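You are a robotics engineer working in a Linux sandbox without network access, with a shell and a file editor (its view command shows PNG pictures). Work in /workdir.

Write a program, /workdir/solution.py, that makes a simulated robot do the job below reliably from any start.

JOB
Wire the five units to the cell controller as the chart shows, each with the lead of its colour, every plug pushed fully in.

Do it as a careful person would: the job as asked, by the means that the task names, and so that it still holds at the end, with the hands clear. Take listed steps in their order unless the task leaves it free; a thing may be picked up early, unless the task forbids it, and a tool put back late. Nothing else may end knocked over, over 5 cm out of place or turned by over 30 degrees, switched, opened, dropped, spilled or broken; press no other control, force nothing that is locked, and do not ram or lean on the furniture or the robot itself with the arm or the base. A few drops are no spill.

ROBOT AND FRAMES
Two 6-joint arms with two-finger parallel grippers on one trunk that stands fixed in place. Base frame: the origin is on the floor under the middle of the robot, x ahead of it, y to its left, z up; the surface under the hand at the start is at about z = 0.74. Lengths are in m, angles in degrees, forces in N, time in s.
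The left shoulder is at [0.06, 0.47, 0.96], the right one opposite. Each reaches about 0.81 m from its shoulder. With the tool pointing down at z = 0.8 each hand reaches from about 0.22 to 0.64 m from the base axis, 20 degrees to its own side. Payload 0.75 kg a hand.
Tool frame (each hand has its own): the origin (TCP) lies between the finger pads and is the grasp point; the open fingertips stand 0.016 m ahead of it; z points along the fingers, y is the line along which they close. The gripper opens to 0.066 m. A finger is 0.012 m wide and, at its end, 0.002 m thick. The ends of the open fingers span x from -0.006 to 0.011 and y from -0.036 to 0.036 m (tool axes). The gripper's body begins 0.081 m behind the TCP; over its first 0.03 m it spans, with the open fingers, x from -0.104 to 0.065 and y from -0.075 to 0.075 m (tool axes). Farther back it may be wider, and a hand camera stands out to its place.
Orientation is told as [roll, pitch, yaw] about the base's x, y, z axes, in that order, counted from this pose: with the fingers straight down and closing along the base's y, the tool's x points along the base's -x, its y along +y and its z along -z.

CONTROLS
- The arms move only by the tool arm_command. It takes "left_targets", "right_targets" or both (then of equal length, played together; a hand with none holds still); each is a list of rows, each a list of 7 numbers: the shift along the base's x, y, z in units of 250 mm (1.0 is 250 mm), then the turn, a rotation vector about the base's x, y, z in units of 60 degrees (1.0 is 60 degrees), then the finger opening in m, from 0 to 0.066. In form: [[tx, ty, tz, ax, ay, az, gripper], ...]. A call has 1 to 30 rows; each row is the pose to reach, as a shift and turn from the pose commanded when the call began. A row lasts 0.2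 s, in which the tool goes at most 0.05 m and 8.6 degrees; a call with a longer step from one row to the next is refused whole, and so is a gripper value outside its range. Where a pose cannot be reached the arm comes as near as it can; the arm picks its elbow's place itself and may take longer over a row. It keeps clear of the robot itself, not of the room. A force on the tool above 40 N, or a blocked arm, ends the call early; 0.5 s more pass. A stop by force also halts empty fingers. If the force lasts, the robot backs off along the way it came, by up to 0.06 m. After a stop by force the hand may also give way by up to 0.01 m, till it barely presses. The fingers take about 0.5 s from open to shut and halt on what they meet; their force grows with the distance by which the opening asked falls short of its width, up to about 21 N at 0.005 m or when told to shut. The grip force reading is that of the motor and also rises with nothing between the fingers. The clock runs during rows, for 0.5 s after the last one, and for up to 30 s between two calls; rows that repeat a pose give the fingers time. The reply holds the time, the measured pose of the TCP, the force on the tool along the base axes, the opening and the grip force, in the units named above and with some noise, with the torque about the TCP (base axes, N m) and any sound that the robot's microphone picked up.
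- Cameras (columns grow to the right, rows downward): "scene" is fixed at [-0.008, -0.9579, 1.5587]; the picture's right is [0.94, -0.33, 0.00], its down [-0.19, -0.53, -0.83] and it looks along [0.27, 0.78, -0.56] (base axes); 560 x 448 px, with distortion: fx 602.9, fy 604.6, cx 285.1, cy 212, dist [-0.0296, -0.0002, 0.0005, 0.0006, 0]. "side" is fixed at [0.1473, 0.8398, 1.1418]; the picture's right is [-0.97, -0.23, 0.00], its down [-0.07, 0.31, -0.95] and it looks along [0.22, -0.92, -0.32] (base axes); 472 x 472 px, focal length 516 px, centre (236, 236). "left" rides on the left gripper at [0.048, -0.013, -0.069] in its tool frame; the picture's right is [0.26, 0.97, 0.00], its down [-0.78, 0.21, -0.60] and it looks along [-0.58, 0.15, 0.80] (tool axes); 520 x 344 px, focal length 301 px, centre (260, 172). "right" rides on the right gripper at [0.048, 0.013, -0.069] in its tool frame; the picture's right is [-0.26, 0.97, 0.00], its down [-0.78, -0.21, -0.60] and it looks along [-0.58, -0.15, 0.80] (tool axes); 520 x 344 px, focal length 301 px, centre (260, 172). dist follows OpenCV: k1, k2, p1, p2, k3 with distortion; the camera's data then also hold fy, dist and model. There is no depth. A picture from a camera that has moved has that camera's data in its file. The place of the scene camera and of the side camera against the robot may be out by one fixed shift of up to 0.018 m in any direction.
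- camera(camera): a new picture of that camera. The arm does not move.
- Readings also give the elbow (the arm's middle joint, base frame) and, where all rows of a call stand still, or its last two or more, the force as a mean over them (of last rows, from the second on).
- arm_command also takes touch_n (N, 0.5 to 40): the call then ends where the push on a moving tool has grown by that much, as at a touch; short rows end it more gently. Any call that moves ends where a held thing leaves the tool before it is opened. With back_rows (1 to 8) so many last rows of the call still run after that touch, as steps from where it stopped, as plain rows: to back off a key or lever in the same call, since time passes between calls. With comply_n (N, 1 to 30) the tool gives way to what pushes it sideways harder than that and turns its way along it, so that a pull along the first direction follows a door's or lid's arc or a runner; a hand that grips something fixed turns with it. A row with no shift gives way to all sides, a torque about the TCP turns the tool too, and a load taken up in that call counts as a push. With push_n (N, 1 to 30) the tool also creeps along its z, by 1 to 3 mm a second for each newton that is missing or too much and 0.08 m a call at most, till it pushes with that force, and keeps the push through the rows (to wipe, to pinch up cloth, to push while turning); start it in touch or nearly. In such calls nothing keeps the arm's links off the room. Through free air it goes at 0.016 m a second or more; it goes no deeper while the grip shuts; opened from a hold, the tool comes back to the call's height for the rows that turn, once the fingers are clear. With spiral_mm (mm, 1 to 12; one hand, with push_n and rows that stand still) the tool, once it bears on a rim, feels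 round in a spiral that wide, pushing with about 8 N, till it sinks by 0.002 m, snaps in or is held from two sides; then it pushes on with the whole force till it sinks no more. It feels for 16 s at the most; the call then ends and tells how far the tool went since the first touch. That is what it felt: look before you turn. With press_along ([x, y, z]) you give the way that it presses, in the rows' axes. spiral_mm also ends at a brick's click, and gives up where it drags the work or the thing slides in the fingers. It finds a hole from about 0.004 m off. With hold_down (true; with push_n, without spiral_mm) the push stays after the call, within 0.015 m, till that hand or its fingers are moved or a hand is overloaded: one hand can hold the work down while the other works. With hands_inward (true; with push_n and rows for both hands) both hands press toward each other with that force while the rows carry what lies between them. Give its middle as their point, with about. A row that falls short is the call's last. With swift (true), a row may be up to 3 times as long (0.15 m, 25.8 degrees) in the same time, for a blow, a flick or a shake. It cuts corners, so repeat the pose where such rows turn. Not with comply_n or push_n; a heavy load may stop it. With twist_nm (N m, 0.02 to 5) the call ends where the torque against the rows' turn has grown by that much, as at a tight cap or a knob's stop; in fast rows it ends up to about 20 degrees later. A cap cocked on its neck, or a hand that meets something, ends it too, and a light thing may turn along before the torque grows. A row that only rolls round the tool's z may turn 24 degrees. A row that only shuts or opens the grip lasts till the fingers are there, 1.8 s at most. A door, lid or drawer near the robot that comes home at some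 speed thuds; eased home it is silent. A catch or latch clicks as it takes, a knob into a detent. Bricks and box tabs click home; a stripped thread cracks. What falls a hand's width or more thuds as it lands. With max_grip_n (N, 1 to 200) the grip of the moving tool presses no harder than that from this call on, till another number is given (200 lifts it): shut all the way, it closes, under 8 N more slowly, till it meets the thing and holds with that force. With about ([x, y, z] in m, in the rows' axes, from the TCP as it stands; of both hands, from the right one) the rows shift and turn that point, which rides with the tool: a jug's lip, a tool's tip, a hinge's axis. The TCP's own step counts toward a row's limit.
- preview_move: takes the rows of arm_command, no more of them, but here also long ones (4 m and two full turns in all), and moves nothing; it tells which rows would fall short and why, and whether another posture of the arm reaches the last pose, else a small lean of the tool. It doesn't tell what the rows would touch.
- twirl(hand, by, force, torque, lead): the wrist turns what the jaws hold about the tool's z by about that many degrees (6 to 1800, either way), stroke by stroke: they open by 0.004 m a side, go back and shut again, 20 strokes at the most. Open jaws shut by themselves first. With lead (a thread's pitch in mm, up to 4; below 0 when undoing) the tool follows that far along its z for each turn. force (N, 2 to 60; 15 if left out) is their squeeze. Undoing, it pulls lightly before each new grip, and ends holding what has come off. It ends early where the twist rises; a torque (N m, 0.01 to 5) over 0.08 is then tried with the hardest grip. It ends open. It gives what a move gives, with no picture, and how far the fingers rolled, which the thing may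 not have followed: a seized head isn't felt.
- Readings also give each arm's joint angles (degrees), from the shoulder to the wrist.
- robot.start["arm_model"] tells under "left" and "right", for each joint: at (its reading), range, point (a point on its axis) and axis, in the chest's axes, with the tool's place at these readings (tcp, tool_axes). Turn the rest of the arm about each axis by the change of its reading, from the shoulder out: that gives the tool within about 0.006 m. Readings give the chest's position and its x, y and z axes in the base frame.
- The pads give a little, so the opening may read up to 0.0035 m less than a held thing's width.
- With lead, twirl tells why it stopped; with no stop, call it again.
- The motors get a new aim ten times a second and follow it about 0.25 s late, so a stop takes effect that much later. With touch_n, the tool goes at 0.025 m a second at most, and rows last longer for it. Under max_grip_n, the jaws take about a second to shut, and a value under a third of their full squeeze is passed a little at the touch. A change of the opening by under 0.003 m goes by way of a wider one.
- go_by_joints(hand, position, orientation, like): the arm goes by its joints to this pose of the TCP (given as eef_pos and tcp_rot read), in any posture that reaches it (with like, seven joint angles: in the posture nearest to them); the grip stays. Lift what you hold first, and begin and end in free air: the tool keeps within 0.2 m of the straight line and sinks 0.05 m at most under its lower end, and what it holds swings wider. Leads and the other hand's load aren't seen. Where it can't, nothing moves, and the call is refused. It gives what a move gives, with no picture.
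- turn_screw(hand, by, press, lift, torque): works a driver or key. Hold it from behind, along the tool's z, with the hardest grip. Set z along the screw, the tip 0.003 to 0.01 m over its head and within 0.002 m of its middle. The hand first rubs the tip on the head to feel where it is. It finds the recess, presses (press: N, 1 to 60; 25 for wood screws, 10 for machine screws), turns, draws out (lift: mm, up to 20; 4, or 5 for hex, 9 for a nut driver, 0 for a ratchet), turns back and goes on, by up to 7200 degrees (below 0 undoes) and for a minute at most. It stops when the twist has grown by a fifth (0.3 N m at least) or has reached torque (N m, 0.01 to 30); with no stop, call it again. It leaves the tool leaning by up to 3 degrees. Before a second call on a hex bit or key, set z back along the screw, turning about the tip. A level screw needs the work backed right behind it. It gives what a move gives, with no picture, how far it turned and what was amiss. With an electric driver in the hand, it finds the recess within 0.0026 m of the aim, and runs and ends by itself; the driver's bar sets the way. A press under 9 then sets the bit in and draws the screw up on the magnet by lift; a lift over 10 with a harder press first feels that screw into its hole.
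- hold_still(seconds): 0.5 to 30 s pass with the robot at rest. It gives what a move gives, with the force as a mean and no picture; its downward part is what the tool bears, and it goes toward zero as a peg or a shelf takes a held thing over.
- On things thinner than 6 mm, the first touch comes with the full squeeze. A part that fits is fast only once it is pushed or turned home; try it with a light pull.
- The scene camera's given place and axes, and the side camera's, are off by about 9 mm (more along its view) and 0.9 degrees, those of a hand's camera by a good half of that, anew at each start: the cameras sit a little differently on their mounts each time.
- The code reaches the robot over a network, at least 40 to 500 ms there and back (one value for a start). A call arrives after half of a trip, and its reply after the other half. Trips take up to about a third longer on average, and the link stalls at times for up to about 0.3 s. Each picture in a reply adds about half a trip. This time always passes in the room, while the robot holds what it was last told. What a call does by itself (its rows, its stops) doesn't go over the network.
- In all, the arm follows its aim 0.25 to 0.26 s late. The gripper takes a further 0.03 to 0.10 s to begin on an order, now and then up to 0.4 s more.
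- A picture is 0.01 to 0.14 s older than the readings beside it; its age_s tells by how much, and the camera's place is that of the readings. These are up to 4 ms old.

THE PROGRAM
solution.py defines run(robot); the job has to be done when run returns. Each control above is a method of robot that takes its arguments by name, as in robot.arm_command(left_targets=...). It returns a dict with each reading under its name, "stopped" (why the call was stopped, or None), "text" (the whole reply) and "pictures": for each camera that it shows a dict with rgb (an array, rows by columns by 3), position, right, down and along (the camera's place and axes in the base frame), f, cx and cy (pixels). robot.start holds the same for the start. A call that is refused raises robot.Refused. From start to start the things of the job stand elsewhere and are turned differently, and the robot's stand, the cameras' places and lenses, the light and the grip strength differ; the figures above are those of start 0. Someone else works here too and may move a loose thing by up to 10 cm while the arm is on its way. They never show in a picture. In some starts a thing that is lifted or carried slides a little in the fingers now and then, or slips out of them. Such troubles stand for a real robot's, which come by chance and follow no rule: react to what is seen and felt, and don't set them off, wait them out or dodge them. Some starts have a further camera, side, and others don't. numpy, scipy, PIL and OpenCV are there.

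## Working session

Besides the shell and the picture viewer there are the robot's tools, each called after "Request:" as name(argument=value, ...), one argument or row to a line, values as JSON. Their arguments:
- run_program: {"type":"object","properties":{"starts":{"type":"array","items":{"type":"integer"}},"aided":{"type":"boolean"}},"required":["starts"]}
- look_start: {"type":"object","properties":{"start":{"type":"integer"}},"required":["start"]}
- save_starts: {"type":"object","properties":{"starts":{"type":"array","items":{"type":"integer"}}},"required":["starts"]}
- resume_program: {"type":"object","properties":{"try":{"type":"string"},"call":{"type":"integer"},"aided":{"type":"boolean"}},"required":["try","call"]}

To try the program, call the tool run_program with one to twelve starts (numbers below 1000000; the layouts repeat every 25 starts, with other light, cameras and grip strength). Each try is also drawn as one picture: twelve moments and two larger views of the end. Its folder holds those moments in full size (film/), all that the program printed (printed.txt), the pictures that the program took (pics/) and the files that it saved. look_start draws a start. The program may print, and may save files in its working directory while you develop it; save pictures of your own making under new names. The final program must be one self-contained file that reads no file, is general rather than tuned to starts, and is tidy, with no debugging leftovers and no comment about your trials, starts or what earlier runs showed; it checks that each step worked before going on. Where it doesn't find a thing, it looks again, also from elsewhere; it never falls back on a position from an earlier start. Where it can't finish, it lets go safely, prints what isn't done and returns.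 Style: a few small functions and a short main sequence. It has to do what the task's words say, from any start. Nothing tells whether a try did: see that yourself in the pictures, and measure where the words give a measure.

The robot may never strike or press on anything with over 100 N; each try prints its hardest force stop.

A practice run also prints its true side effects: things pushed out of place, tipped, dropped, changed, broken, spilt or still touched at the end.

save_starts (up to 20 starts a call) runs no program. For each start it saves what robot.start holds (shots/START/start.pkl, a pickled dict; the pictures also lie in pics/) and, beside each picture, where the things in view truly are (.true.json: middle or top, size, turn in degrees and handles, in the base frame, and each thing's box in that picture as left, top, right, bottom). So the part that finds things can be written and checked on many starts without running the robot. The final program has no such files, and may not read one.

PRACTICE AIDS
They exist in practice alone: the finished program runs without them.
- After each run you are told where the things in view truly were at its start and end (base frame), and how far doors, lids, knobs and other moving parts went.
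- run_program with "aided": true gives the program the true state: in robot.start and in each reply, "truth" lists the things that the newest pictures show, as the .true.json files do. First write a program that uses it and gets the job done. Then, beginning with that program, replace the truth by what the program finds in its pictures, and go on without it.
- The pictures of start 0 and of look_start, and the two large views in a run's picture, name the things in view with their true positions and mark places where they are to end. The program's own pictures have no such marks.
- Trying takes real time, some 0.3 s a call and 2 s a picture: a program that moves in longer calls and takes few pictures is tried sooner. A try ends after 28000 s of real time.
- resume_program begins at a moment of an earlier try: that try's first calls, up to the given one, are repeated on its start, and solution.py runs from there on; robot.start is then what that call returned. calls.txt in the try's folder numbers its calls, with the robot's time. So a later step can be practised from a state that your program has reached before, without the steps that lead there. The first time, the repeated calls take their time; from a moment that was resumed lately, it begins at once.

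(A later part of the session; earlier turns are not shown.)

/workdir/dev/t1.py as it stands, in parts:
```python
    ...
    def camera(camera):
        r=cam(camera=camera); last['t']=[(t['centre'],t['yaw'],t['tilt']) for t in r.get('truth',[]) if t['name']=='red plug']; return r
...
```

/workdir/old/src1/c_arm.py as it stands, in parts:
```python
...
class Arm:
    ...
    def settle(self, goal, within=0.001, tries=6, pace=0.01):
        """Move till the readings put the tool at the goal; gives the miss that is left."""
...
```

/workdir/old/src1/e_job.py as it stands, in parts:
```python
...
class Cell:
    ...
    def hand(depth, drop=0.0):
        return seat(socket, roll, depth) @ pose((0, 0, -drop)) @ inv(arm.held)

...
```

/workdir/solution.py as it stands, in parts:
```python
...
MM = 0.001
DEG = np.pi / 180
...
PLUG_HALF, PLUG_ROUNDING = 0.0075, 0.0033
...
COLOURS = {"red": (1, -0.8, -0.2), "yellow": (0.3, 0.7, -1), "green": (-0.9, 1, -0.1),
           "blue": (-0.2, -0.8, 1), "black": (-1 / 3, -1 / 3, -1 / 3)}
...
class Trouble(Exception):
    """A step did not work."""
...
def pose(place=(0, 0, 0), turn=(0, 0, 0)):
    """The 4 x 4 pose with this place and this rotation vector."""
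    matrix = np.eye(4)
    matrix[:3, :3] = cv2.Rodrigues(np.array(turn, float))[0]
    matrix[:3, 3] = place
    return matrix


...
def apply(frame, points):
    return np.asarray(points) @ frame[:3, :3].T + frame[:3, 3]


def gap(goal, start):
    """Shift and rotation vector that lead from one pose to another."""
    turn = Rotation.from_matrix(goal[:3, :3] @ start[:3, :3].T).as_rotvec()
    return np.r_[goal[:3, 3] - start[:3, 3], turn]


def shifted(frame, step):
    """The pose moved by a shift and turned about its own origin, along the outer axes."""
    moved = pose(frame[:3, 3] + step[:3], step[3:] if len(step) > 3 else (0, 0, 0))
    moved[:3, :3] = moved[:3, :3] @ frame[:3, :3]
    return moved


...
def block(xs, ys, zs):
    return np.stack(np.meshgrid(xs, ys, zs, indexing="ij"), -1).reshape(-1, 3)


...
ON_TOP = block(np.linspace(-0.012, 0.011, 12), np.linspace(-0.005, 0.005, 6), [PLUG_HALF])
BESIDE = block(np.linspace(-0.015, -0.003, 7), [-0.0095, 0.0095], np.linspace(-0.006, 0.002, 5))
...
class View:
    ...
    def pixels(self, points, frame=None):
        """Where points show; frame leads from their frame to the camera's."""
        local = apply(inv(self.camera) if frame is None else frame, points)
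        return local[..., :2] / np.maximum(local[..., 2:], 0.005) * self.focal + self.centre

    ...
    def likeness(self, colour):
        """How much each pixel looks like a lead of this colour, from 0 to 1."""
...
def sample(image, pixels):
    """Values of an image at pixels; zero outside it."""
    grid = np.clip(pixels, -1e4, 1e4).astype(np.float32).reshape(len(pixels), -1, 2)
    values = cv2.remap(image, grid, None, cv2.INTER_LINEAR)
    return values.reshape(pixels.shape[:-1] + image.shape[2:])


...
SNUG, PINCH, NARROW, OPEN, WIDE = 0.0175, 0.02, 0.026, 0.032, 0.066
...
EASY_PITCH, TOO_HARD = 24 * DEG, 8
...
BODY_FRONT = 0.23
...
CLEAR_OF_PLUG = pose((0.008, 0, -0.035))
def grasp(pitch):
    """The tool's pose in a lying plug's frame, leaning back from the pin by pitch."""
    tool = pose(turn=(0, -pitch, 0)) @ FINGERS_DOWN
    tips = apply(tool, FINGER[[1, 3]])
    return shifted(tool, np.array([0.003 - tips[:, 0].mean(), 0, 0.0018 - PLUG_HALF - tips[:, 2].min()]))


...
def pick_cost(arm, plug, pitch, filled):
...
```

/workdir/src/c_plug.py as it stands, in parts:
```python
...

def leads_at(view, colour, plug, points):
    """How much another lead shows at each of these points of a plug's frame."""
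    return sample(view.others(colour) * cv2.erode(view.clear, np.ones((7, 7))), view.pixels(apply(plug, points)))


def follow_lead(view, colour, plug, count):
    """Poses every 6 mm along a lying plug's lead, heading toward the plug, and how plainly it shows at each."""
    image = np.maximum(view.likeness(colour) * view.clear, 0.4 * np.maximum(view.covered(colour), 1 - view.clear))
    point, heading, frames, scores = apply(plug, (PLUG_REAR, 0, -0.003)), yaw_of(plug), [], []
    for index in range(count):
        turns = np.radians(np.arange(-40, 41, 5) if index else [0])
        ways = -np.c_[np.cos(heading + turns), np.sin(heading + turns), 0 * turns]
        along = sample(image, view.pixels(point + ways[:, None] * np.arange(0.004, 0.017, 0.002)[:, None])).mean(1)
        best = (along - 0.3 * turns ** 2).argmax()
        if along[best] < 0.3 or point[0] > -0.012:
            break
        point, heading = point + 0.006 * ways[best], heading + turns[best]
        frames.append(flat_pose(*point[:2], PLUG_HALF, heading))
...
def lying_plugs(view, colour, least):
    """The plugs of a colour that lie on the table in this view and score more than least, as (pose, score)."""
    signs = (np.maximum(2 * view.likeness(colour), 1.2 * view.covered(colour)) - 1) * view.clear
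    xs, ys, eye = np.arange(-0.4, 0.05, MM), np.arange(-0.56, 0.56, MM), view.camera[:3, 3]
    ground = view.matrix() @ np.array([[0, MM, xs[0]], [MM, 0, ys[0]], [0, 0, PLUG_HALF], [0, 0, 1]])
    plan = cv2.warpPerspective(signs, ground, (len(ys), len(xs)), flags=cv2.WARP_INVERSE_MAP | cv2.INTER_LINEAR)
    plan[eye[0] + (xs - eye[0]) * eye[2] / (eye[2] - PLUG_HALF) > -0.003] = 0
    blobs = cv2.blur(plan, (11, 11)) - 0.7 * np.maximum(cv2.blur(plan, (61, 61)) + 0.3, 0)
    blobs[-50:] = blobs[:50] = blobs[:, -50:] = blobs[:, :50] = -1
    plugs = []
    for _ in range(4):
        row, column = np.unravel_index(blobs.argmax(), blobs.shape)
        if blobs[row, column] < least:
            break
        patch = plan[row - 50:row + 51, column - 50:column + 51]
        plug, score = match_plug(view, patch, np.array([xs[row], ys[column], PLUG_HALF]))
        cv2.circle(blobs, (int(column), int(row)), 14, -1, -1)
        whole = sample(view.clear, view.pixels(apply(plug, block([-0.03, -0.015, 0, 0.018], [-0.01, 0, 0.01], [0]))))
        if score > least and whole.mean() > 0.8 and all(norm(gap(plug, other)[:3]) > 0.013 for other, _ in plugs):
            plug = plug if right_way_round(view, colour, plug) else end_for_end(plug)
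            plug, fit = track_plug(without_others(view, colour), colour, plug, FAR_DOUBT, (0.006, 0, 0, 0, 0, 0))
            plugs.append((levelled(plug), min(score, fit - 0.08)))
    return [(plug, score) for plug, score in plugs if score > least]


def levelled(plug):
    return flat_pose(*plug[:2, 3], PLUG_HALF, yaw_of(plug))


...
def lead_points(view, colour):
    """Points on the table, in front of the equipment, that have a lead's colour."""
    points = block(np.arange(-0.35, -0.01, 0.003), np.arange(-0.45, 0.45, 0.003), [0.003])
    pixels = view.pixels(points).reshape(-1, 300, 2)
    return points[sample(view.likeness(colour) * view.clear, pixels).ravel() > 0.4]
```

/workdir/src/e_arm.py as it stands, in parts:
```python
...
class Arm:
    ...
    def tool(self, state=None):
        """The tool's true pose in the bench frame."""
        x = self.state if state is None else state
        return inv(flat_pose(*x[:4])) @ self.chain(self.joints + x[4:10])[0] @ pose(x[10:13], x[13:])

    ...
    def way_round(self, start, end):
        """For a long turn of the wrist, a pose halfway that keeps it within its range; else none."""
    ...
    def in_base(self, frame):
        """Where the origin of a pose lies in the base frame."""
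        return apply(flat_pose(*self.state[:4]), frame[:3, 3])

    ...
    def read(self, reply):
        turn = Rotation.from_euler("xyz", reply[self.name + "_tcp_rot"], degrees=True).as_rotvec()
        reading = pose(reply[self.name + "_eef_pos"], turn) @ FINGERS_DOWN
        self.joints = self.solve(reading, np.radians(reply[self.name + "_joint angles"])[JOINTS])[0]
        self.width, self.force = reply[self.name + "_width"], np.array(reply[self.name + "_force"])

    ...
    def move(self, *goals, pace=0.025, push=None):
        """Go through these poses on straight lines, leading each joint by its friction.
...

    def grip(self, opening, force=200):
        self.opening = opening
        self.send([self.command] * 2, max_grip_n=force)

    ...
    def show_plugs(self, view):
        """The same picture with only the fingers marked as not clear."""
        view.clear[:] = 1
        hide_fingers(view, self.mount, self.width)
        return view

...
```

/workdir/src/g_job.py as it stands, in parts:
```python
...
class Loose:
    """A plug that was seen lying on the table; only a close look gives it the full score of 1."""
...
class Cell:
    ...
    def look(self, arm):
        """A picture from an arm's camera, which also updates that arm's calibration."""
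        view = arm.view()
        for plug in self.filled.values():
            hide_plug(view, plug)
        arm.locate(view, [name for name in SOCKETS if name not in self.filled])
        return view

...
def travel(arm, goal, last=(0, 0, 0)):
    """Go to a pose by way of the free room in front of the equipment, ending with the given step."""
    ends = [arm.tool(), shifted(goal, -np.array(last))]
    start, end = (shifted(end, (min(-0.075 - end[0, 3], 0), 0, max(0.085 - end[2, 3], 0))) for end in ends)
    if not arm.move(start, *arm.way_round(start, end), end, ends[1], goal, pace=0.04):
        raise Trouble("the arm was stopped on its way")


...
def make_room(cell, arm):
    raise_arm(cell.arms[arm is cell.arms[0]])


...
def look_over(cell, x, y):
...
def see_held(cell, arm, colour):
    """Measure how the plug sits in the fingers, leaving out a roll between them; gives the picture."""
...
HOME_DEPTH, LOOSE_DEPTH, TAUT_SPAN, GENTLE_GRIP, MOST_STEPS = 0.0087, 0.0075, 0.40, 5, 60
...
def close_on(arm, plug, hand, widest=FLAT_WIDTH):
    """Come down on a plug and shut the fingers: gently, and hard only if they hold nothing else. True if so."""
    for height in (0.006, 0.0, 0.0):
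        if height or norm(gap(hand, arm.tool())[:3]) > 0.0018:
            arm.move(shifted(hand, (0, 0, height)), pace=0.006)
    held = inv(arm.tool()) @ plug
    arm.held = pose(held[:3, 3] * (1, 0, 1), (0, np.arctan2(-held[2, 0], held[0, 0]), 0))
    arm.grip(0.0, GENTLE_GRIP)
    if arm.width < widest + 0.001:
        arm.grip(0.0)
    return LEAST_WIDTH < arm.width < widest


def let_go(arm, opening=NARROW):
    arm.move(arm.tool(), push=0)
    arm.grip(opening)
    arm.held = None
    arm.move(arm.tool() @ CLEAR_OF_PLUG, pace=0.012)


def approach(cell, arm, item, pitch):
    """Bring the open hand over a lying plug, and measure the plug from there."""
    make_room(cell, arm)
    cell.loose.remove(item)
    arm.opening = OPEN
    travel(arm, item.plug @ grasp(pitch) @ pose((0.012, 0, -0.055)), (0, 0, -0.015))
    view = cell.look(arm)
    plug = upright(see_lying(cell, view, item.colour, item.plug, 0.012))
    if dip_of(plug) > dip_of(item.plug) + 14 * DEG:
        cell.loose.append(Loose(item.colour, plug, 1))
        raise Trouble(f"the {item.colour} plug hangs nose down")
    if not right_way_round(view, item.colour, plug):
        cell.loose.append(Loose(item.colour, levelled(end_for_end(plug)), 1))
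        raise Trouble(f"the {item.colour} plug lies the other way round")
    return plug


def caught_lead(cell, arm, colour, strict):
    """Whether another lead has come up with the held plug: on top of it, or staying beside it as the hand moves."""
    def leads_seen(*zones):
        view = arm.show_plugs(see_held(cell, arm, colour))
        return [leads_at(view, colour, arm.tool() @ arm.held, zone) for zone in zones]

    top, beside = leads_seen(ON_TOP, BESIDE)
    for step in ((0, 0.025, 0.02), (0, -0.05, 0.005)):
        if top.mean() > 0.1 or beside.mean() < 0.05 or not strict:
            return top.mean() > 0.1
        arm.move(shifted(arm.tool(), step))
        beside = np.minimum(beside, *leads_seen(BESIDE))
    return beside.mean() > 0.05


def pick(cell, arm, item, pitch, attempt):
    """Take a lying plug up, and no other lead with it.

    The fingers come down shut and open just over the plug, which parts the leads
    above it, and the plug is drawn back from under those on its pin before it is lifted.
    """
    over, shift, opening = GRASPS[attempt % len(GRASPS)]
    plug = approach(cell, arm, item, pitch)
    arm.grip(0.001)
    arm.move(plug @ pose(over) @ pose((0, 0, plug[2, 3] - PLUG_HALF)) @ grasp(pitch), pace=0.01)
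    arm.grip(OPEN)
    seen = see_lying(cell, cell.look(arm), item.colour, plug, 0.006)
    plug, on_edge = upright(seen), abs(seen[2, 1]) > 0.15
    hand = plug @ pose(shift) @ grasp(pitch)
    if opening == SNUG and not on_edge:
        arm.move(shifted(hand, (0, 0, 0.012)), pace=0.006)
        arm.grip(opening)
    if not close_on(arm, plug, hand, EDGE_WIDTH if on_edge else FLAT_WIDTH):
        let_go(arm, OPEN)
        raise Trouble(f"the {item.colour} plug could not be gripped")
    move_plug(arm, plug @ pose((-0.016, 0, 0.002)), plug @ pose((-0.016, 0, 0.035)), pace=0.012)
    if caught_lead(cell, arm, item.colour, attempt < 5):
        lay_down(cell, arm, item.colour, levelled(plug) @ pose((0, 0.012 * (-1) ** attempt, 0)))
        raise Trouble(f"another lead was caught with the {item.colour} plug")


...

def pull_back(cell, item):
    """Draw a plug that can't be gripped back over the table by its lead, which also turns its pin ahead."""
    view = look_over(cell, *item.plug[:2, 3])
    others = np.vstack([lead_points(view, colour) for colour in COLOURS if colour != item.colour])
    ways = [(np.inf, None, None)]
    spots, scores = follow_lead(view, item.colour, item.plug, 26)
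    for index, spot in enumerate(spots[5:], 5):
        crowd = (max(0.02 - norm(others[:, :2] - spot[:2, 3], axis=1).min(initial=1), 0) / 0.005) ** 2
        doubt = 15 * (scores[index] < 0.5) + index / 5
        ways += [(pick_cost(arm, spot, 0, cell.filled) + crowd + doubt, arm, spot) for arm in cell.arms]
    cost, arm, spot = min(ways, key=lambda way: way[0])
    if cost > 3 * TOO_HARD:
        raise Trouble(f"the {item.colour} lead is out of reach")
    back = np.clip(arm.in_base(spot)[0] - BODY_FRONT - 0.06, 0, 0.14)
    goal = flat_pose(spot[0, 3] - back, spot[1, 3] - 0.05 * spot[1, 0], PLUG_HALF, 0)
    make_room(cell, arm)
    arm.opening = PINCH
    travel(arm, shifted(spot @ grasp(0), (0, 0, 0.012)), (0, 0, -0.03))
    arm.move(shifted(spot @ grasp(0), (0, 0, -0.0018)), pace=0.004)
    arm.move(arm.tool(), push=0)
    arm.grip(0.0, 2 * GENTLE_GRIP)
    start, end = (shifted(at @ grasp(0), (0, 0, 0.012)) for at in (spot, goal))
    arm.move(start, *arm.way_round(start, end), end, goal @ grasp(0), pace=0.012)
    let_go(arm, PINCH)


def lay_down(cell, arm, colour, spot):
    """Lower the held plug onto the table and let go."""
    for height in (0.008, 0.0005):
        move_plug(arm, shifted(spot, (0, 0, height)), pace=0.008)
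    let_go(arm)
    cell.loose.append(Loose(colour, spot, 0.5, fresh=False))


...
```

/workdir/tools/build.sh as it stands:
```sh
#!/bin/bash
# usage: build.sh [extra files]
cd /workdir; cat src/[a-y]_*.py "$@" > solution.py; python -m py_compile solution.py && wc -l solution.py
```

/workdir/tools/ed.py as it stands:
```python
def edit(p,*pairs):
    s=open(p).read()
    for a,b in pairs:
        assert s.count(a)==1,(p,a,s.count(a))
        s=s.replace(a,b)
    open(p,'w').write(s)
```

View /workdir/view/a.png

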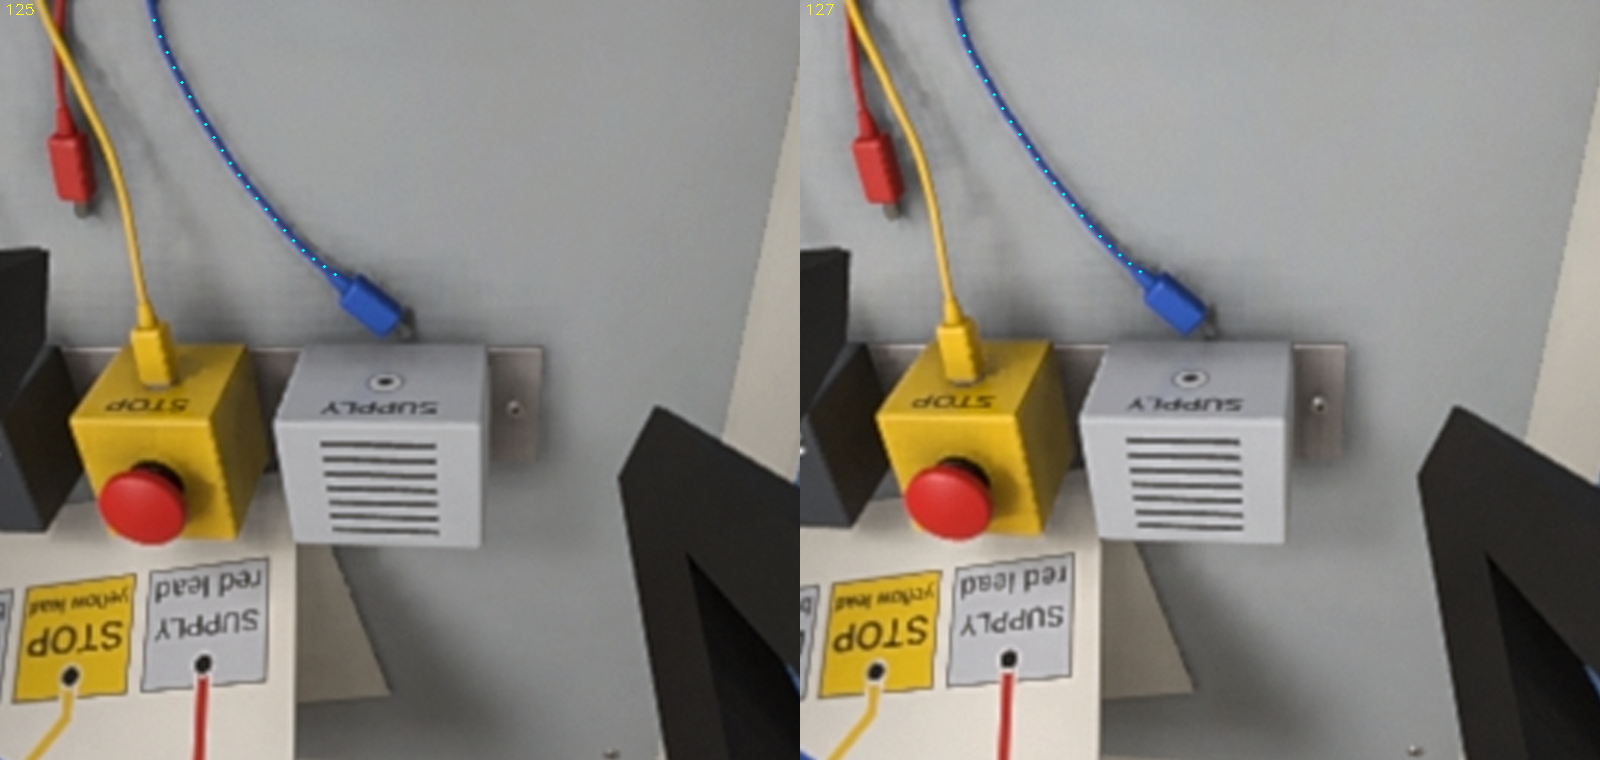

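```bash
cd /workdir && python - <<'E'
exec(open('tools/ed.py').read())
edit('src/c_plug.py',
('''def leads_at(view, colour, plug, points):
    """How much another lead shows at each of these points of a plug's frame."""
    return sample(view.others(colour) * cv2.erode(view.clear, np.ones((7, 7))), view.pixels(apply(plug, points)))
''','''def leads_at(view, colour, plug, points):
    """How much another lead shows at each of these points of a plug's frame."""
    return sample(view.others(colour) * cv2.erode(view.clear, np.ones((7, 7))), view.pixels(apply(plug, points)))


def before_table(view, xs, zs):
    """Whether the camera sees points with these x and z against the open table, and not against the equipment."""
    eye = view.camera[:3, 3]
    return eye[0] + (xs - eye[0]) * eye[2] / (eye[2] - zs) < -0.003


def onto_lead(view, colour, spot):
    """A pose from follow_lead, moved sideways onto the lead as this view shows it."""
    points = block(np.linspace(-0.006, 0.006, 5), np.linspace(-0.012, 0.012, 25), [-0.005])
    shown = sample(view.likeness(colour) * view.clear, view.pixels(apply(spot, points)))
    return spot @ pose((0, shown @ points[:, 1] / (shown.sum() + 0.5), 0))
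'''),
('''    xs, ys, eye = np.arange(-0.4, 0.05, MM), np.arange(-0.56, 0.56, MM), view.camera[:3, 3]
''','''    xs, ys = np.arange(-0.4, 0.05, MM), np.arange(-0.56, 0.56, MM)
'''),
('''    plan[eye[0] + (xs - eye[0]) * eye[2] / (eye[2] - PLUG_HALF) > -0.003] = 0
''','''    plan[~before_table(view, xs, PLUG_HALF)] = 0
'''))
edit('src/e_arm.py',
('''    def grip(self, opening, force=200):
''','''    def settle(self, goal, tolerance):
        """Go slowly to a pose in free air, and once more if the tool comes to rest off it."""
        for _ in range(2):
            if norm(gap(goal, self.tool())[:3]) > tolerance:
                self.move(goal, pace=0.006)

    def grip(self, opening, force=200):
'''))
s=open('src/g_job.py').read()
a=s.index('def pull_back('); b=s.index('def lay_down(')
s=s[:a]+s[b:]
new='''def pinches(cell, view, item):
    """The ways to pinch a lying plug's lead and draw it back, as (cost, arm, pitch, from where, to where)."""
    others = np.vstack([lead_points(view, colour) for colour in COLOURS if colour != item.colour])
    spots, scores = follow_lead(view, item.colour, item.plug, 26)
    for index, spot in enumerate(spots[5:], 5):
        crowd = (max(0.02 - norm(others[:, :2] - spot[:2, 3], axis=1).min(initial=1), 0) / 0.005) ** 2
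        missed = sum(norm(gap(other, spot)[:3]) < 0.015 for other in cell.mistaken)
        doubt = 15 * (scores[index] < 0.5) + 4 * missed + index / 5
        for arm, pitch in product(cell.arms, np.radians([0, 15, 30])):
            ahead = pose(spot[:3, 3])
            back = np.clip(arm.in_base(ahead @ grasp(pitch) @ CLEAR_OF_PLUG @ arm.mount)[0] - BODY_FRONT, 0, 0.12)
            cost = pick_cost(arm, spot, pitch, cell.filled) + pitch / (6 * DEG) + ((0.12 - back) / 0.04) ** 2
            yield cost + crowd + doubt, arm, pitch, spot, shifted(ahead, (-back, -0.05 * spot[1, 0], 0))


def pull_back(cell, item):
    """Draw a plug that can't be gripped back over the table by its lead, which also turns its pin ahead."""
    ways = [way for way in pinches(cell, look_over(cell, *item.plug[:2, 3]), item) if way[0] < 4 * TOO_HARD]
    if not ways:
        raise Trouble(f"the {item.colour} lead is out of reach")
    _, arm, pitch, spot, goal = min(ways, key=lambda way: way[0])
    make_room(cell, arm)
    arm.opening = PINCH
    travel(arm, spot @ grasp(pitch) @ pose((0, 0, -0.05)), (0, 0, -0.015))
    spot = onto_lead(cell.look(arm), item.colour, spot)
    start, end = (shifted(at @ grasp(pitch), (0, 0, 0.014)) for at in (spot, goal))
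    arm.settle(start, 0.002)
    arm.move(shifted(spot @ grasp(pitch), (0, 0, -0.0018)), pace=0.004)
    arm.move(arm.tool(), push=0)
    arm.grip(0.0, 2 * GENTLE_GRIP)
    if arm.width > 0.0007:
        arm.move(start, *arm.way_round(start, end), end, shifted(end, (0, 0, -0.012)), pace=0.012)
    else:
        cell.mistaken.append(spot)
    let_go(arm, PINCH)


'''
a=s.index('def approach(')
s=s[:a]+new+s[a:]
open('src/g_job.py','w').write(s)
edit('src/g_job.py',
('''    for height in (0.006, 0.0, 0.0):
        if height or norm(gap(hand, arm.tool())[:3]) > 0.0018:
            arm.move(shifted(hand, (0, 0, height)), pace=0.006)
    held''','''    arm.move(shifted(hand, (0, 0, 0.006)), pace=0.006)
    arm.move(hand, pace=0.006)
    if arm.tool()[2, 3] > hand[2, 3] + 0.006:
        return False
    if norm(gap(hand, arm.tool())[:3]) > 0.0018:
        arm.move(hand, pace=0.006)
    held'''),
('''    arm.grip(0.0, GENTLE_GRIP)
    if arm.width < widest + 0.001:
''','''    for _ in range(2):
        if arm.width > widest:
            arm.grip(0.0, GENTLE_GRIP)
    if arm.width < widest + 0.001:
'''),
('''def approach(cell, arm, item, pitch):
    """Bring the open hand over a lying plug, and measure the plug from there."""
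''','''def approach(cell, arm, item, pitch, choosy):
    """Bring the open hand over a lying plug, and measure the plug from there."""
'''),
('''        raise Trouble(f"the {item.colour} plug lies the other way round")
''','''        raise Trouble(f"the {item.colour} plug lies the other way round")
    if choosy and leads_at(view, item.colour, plug, ON_TOP).mean() > 0.08 and arm.in_base(plug)[0] > BODY_FRONT + 0.15:
        pull_back(cell, Loose(item.colour, levelled(plug), 1))
        raise Trouble(f"another lead lay across the {item.colour} plug")
'''),
('''    def leads_seen(*zones):
        view = arm.show_plugs(see_held(cell, arm, colour))
        return [leads_at(view, colour, arm.tool() @ arm.held, zone) for zone in zones]

    top, beside = leads_seen(ON_TOP, BESIDE)
''','''    def leads_seen():
        view = arm.show_plugs(see_held(cell, arm, colour))
        plug = arm.tool() @ arm.held
        plain = before_table(view, *apply(plug, BESIDE).T[::2])
        return leads_at(view, colour, plug, ON_TOP), leads_at(view, colour, plug, BESIDE) * plain

    top, beside = leads_seen()
'''),
('''        beside = np.minimum(beside, *leads_seen(BESIDE))
''','''        beside = np.minimum(beside, leads_seen()[1])
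'''),
('''    plug = approach(cell, arm, item, pitch)
''','''    plug = approach(cell, arm, item, pitch, attempt < 2)
'''),
('''        arm.move(shifted(hand, (0, 0, 0.012)), pace=0.006)
        arm.grip(opening)
''','''        arm.settle(shifted(hand, (0, 0, 0.013)), 0.0008)
        arm.grip(opening)
'''))
E
tools/build.sh dev/log.py; grep -n "def close_on" -A22 solution.py
```

```text
1817 solution.py
1375:def close_on(arm, plug, hand, widest=FLAT_WIDTH):
1376-    """Come down on a plug and shut the fingers: gently, and hard only if they hold nothing else. True if so."""
1377-    arm.move(shifted(hand, (0, 0, 0.006)), pace=0.006)
1378-    arm.move(hand, pace=0.006)
1379-    if arm.tool()[2, 3] > hand[2, 3] + 0.006:
1380-        return False
1381-    if norm(gap(hand, arm.tool())[:3]) > 0.0018:
1382-        arm.move(hand, pace=0.006)
1383-    held = inv(arm.tool()) @ plug
1384-    arm.held = pose(held[:3, 3] * (1, 0, 1), (0, np.arctan2(-held[2, 0], held[0, 0]), 0))
1385-    for _ in range(2):
1386-        if arm.width > widest:
1387-            arm.grip(0.0, GENTLE_GRIP)
1388-    if arm.width < widest + 0.001:
1389-        arm.grip(0.0)
1390-    return LEAST_WIDTH < arm.width < widest
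1391-
1392-
1393-def let_go(arm, opening=NARROW):
1394-    arm.move(arm.tool(), push=0)
1395-    arm.grip(opening)
1396-    arm.held = None
1397-    arm.move(arm.tool() @ CLEAR_OF_PLUG, pace=0.012)
```

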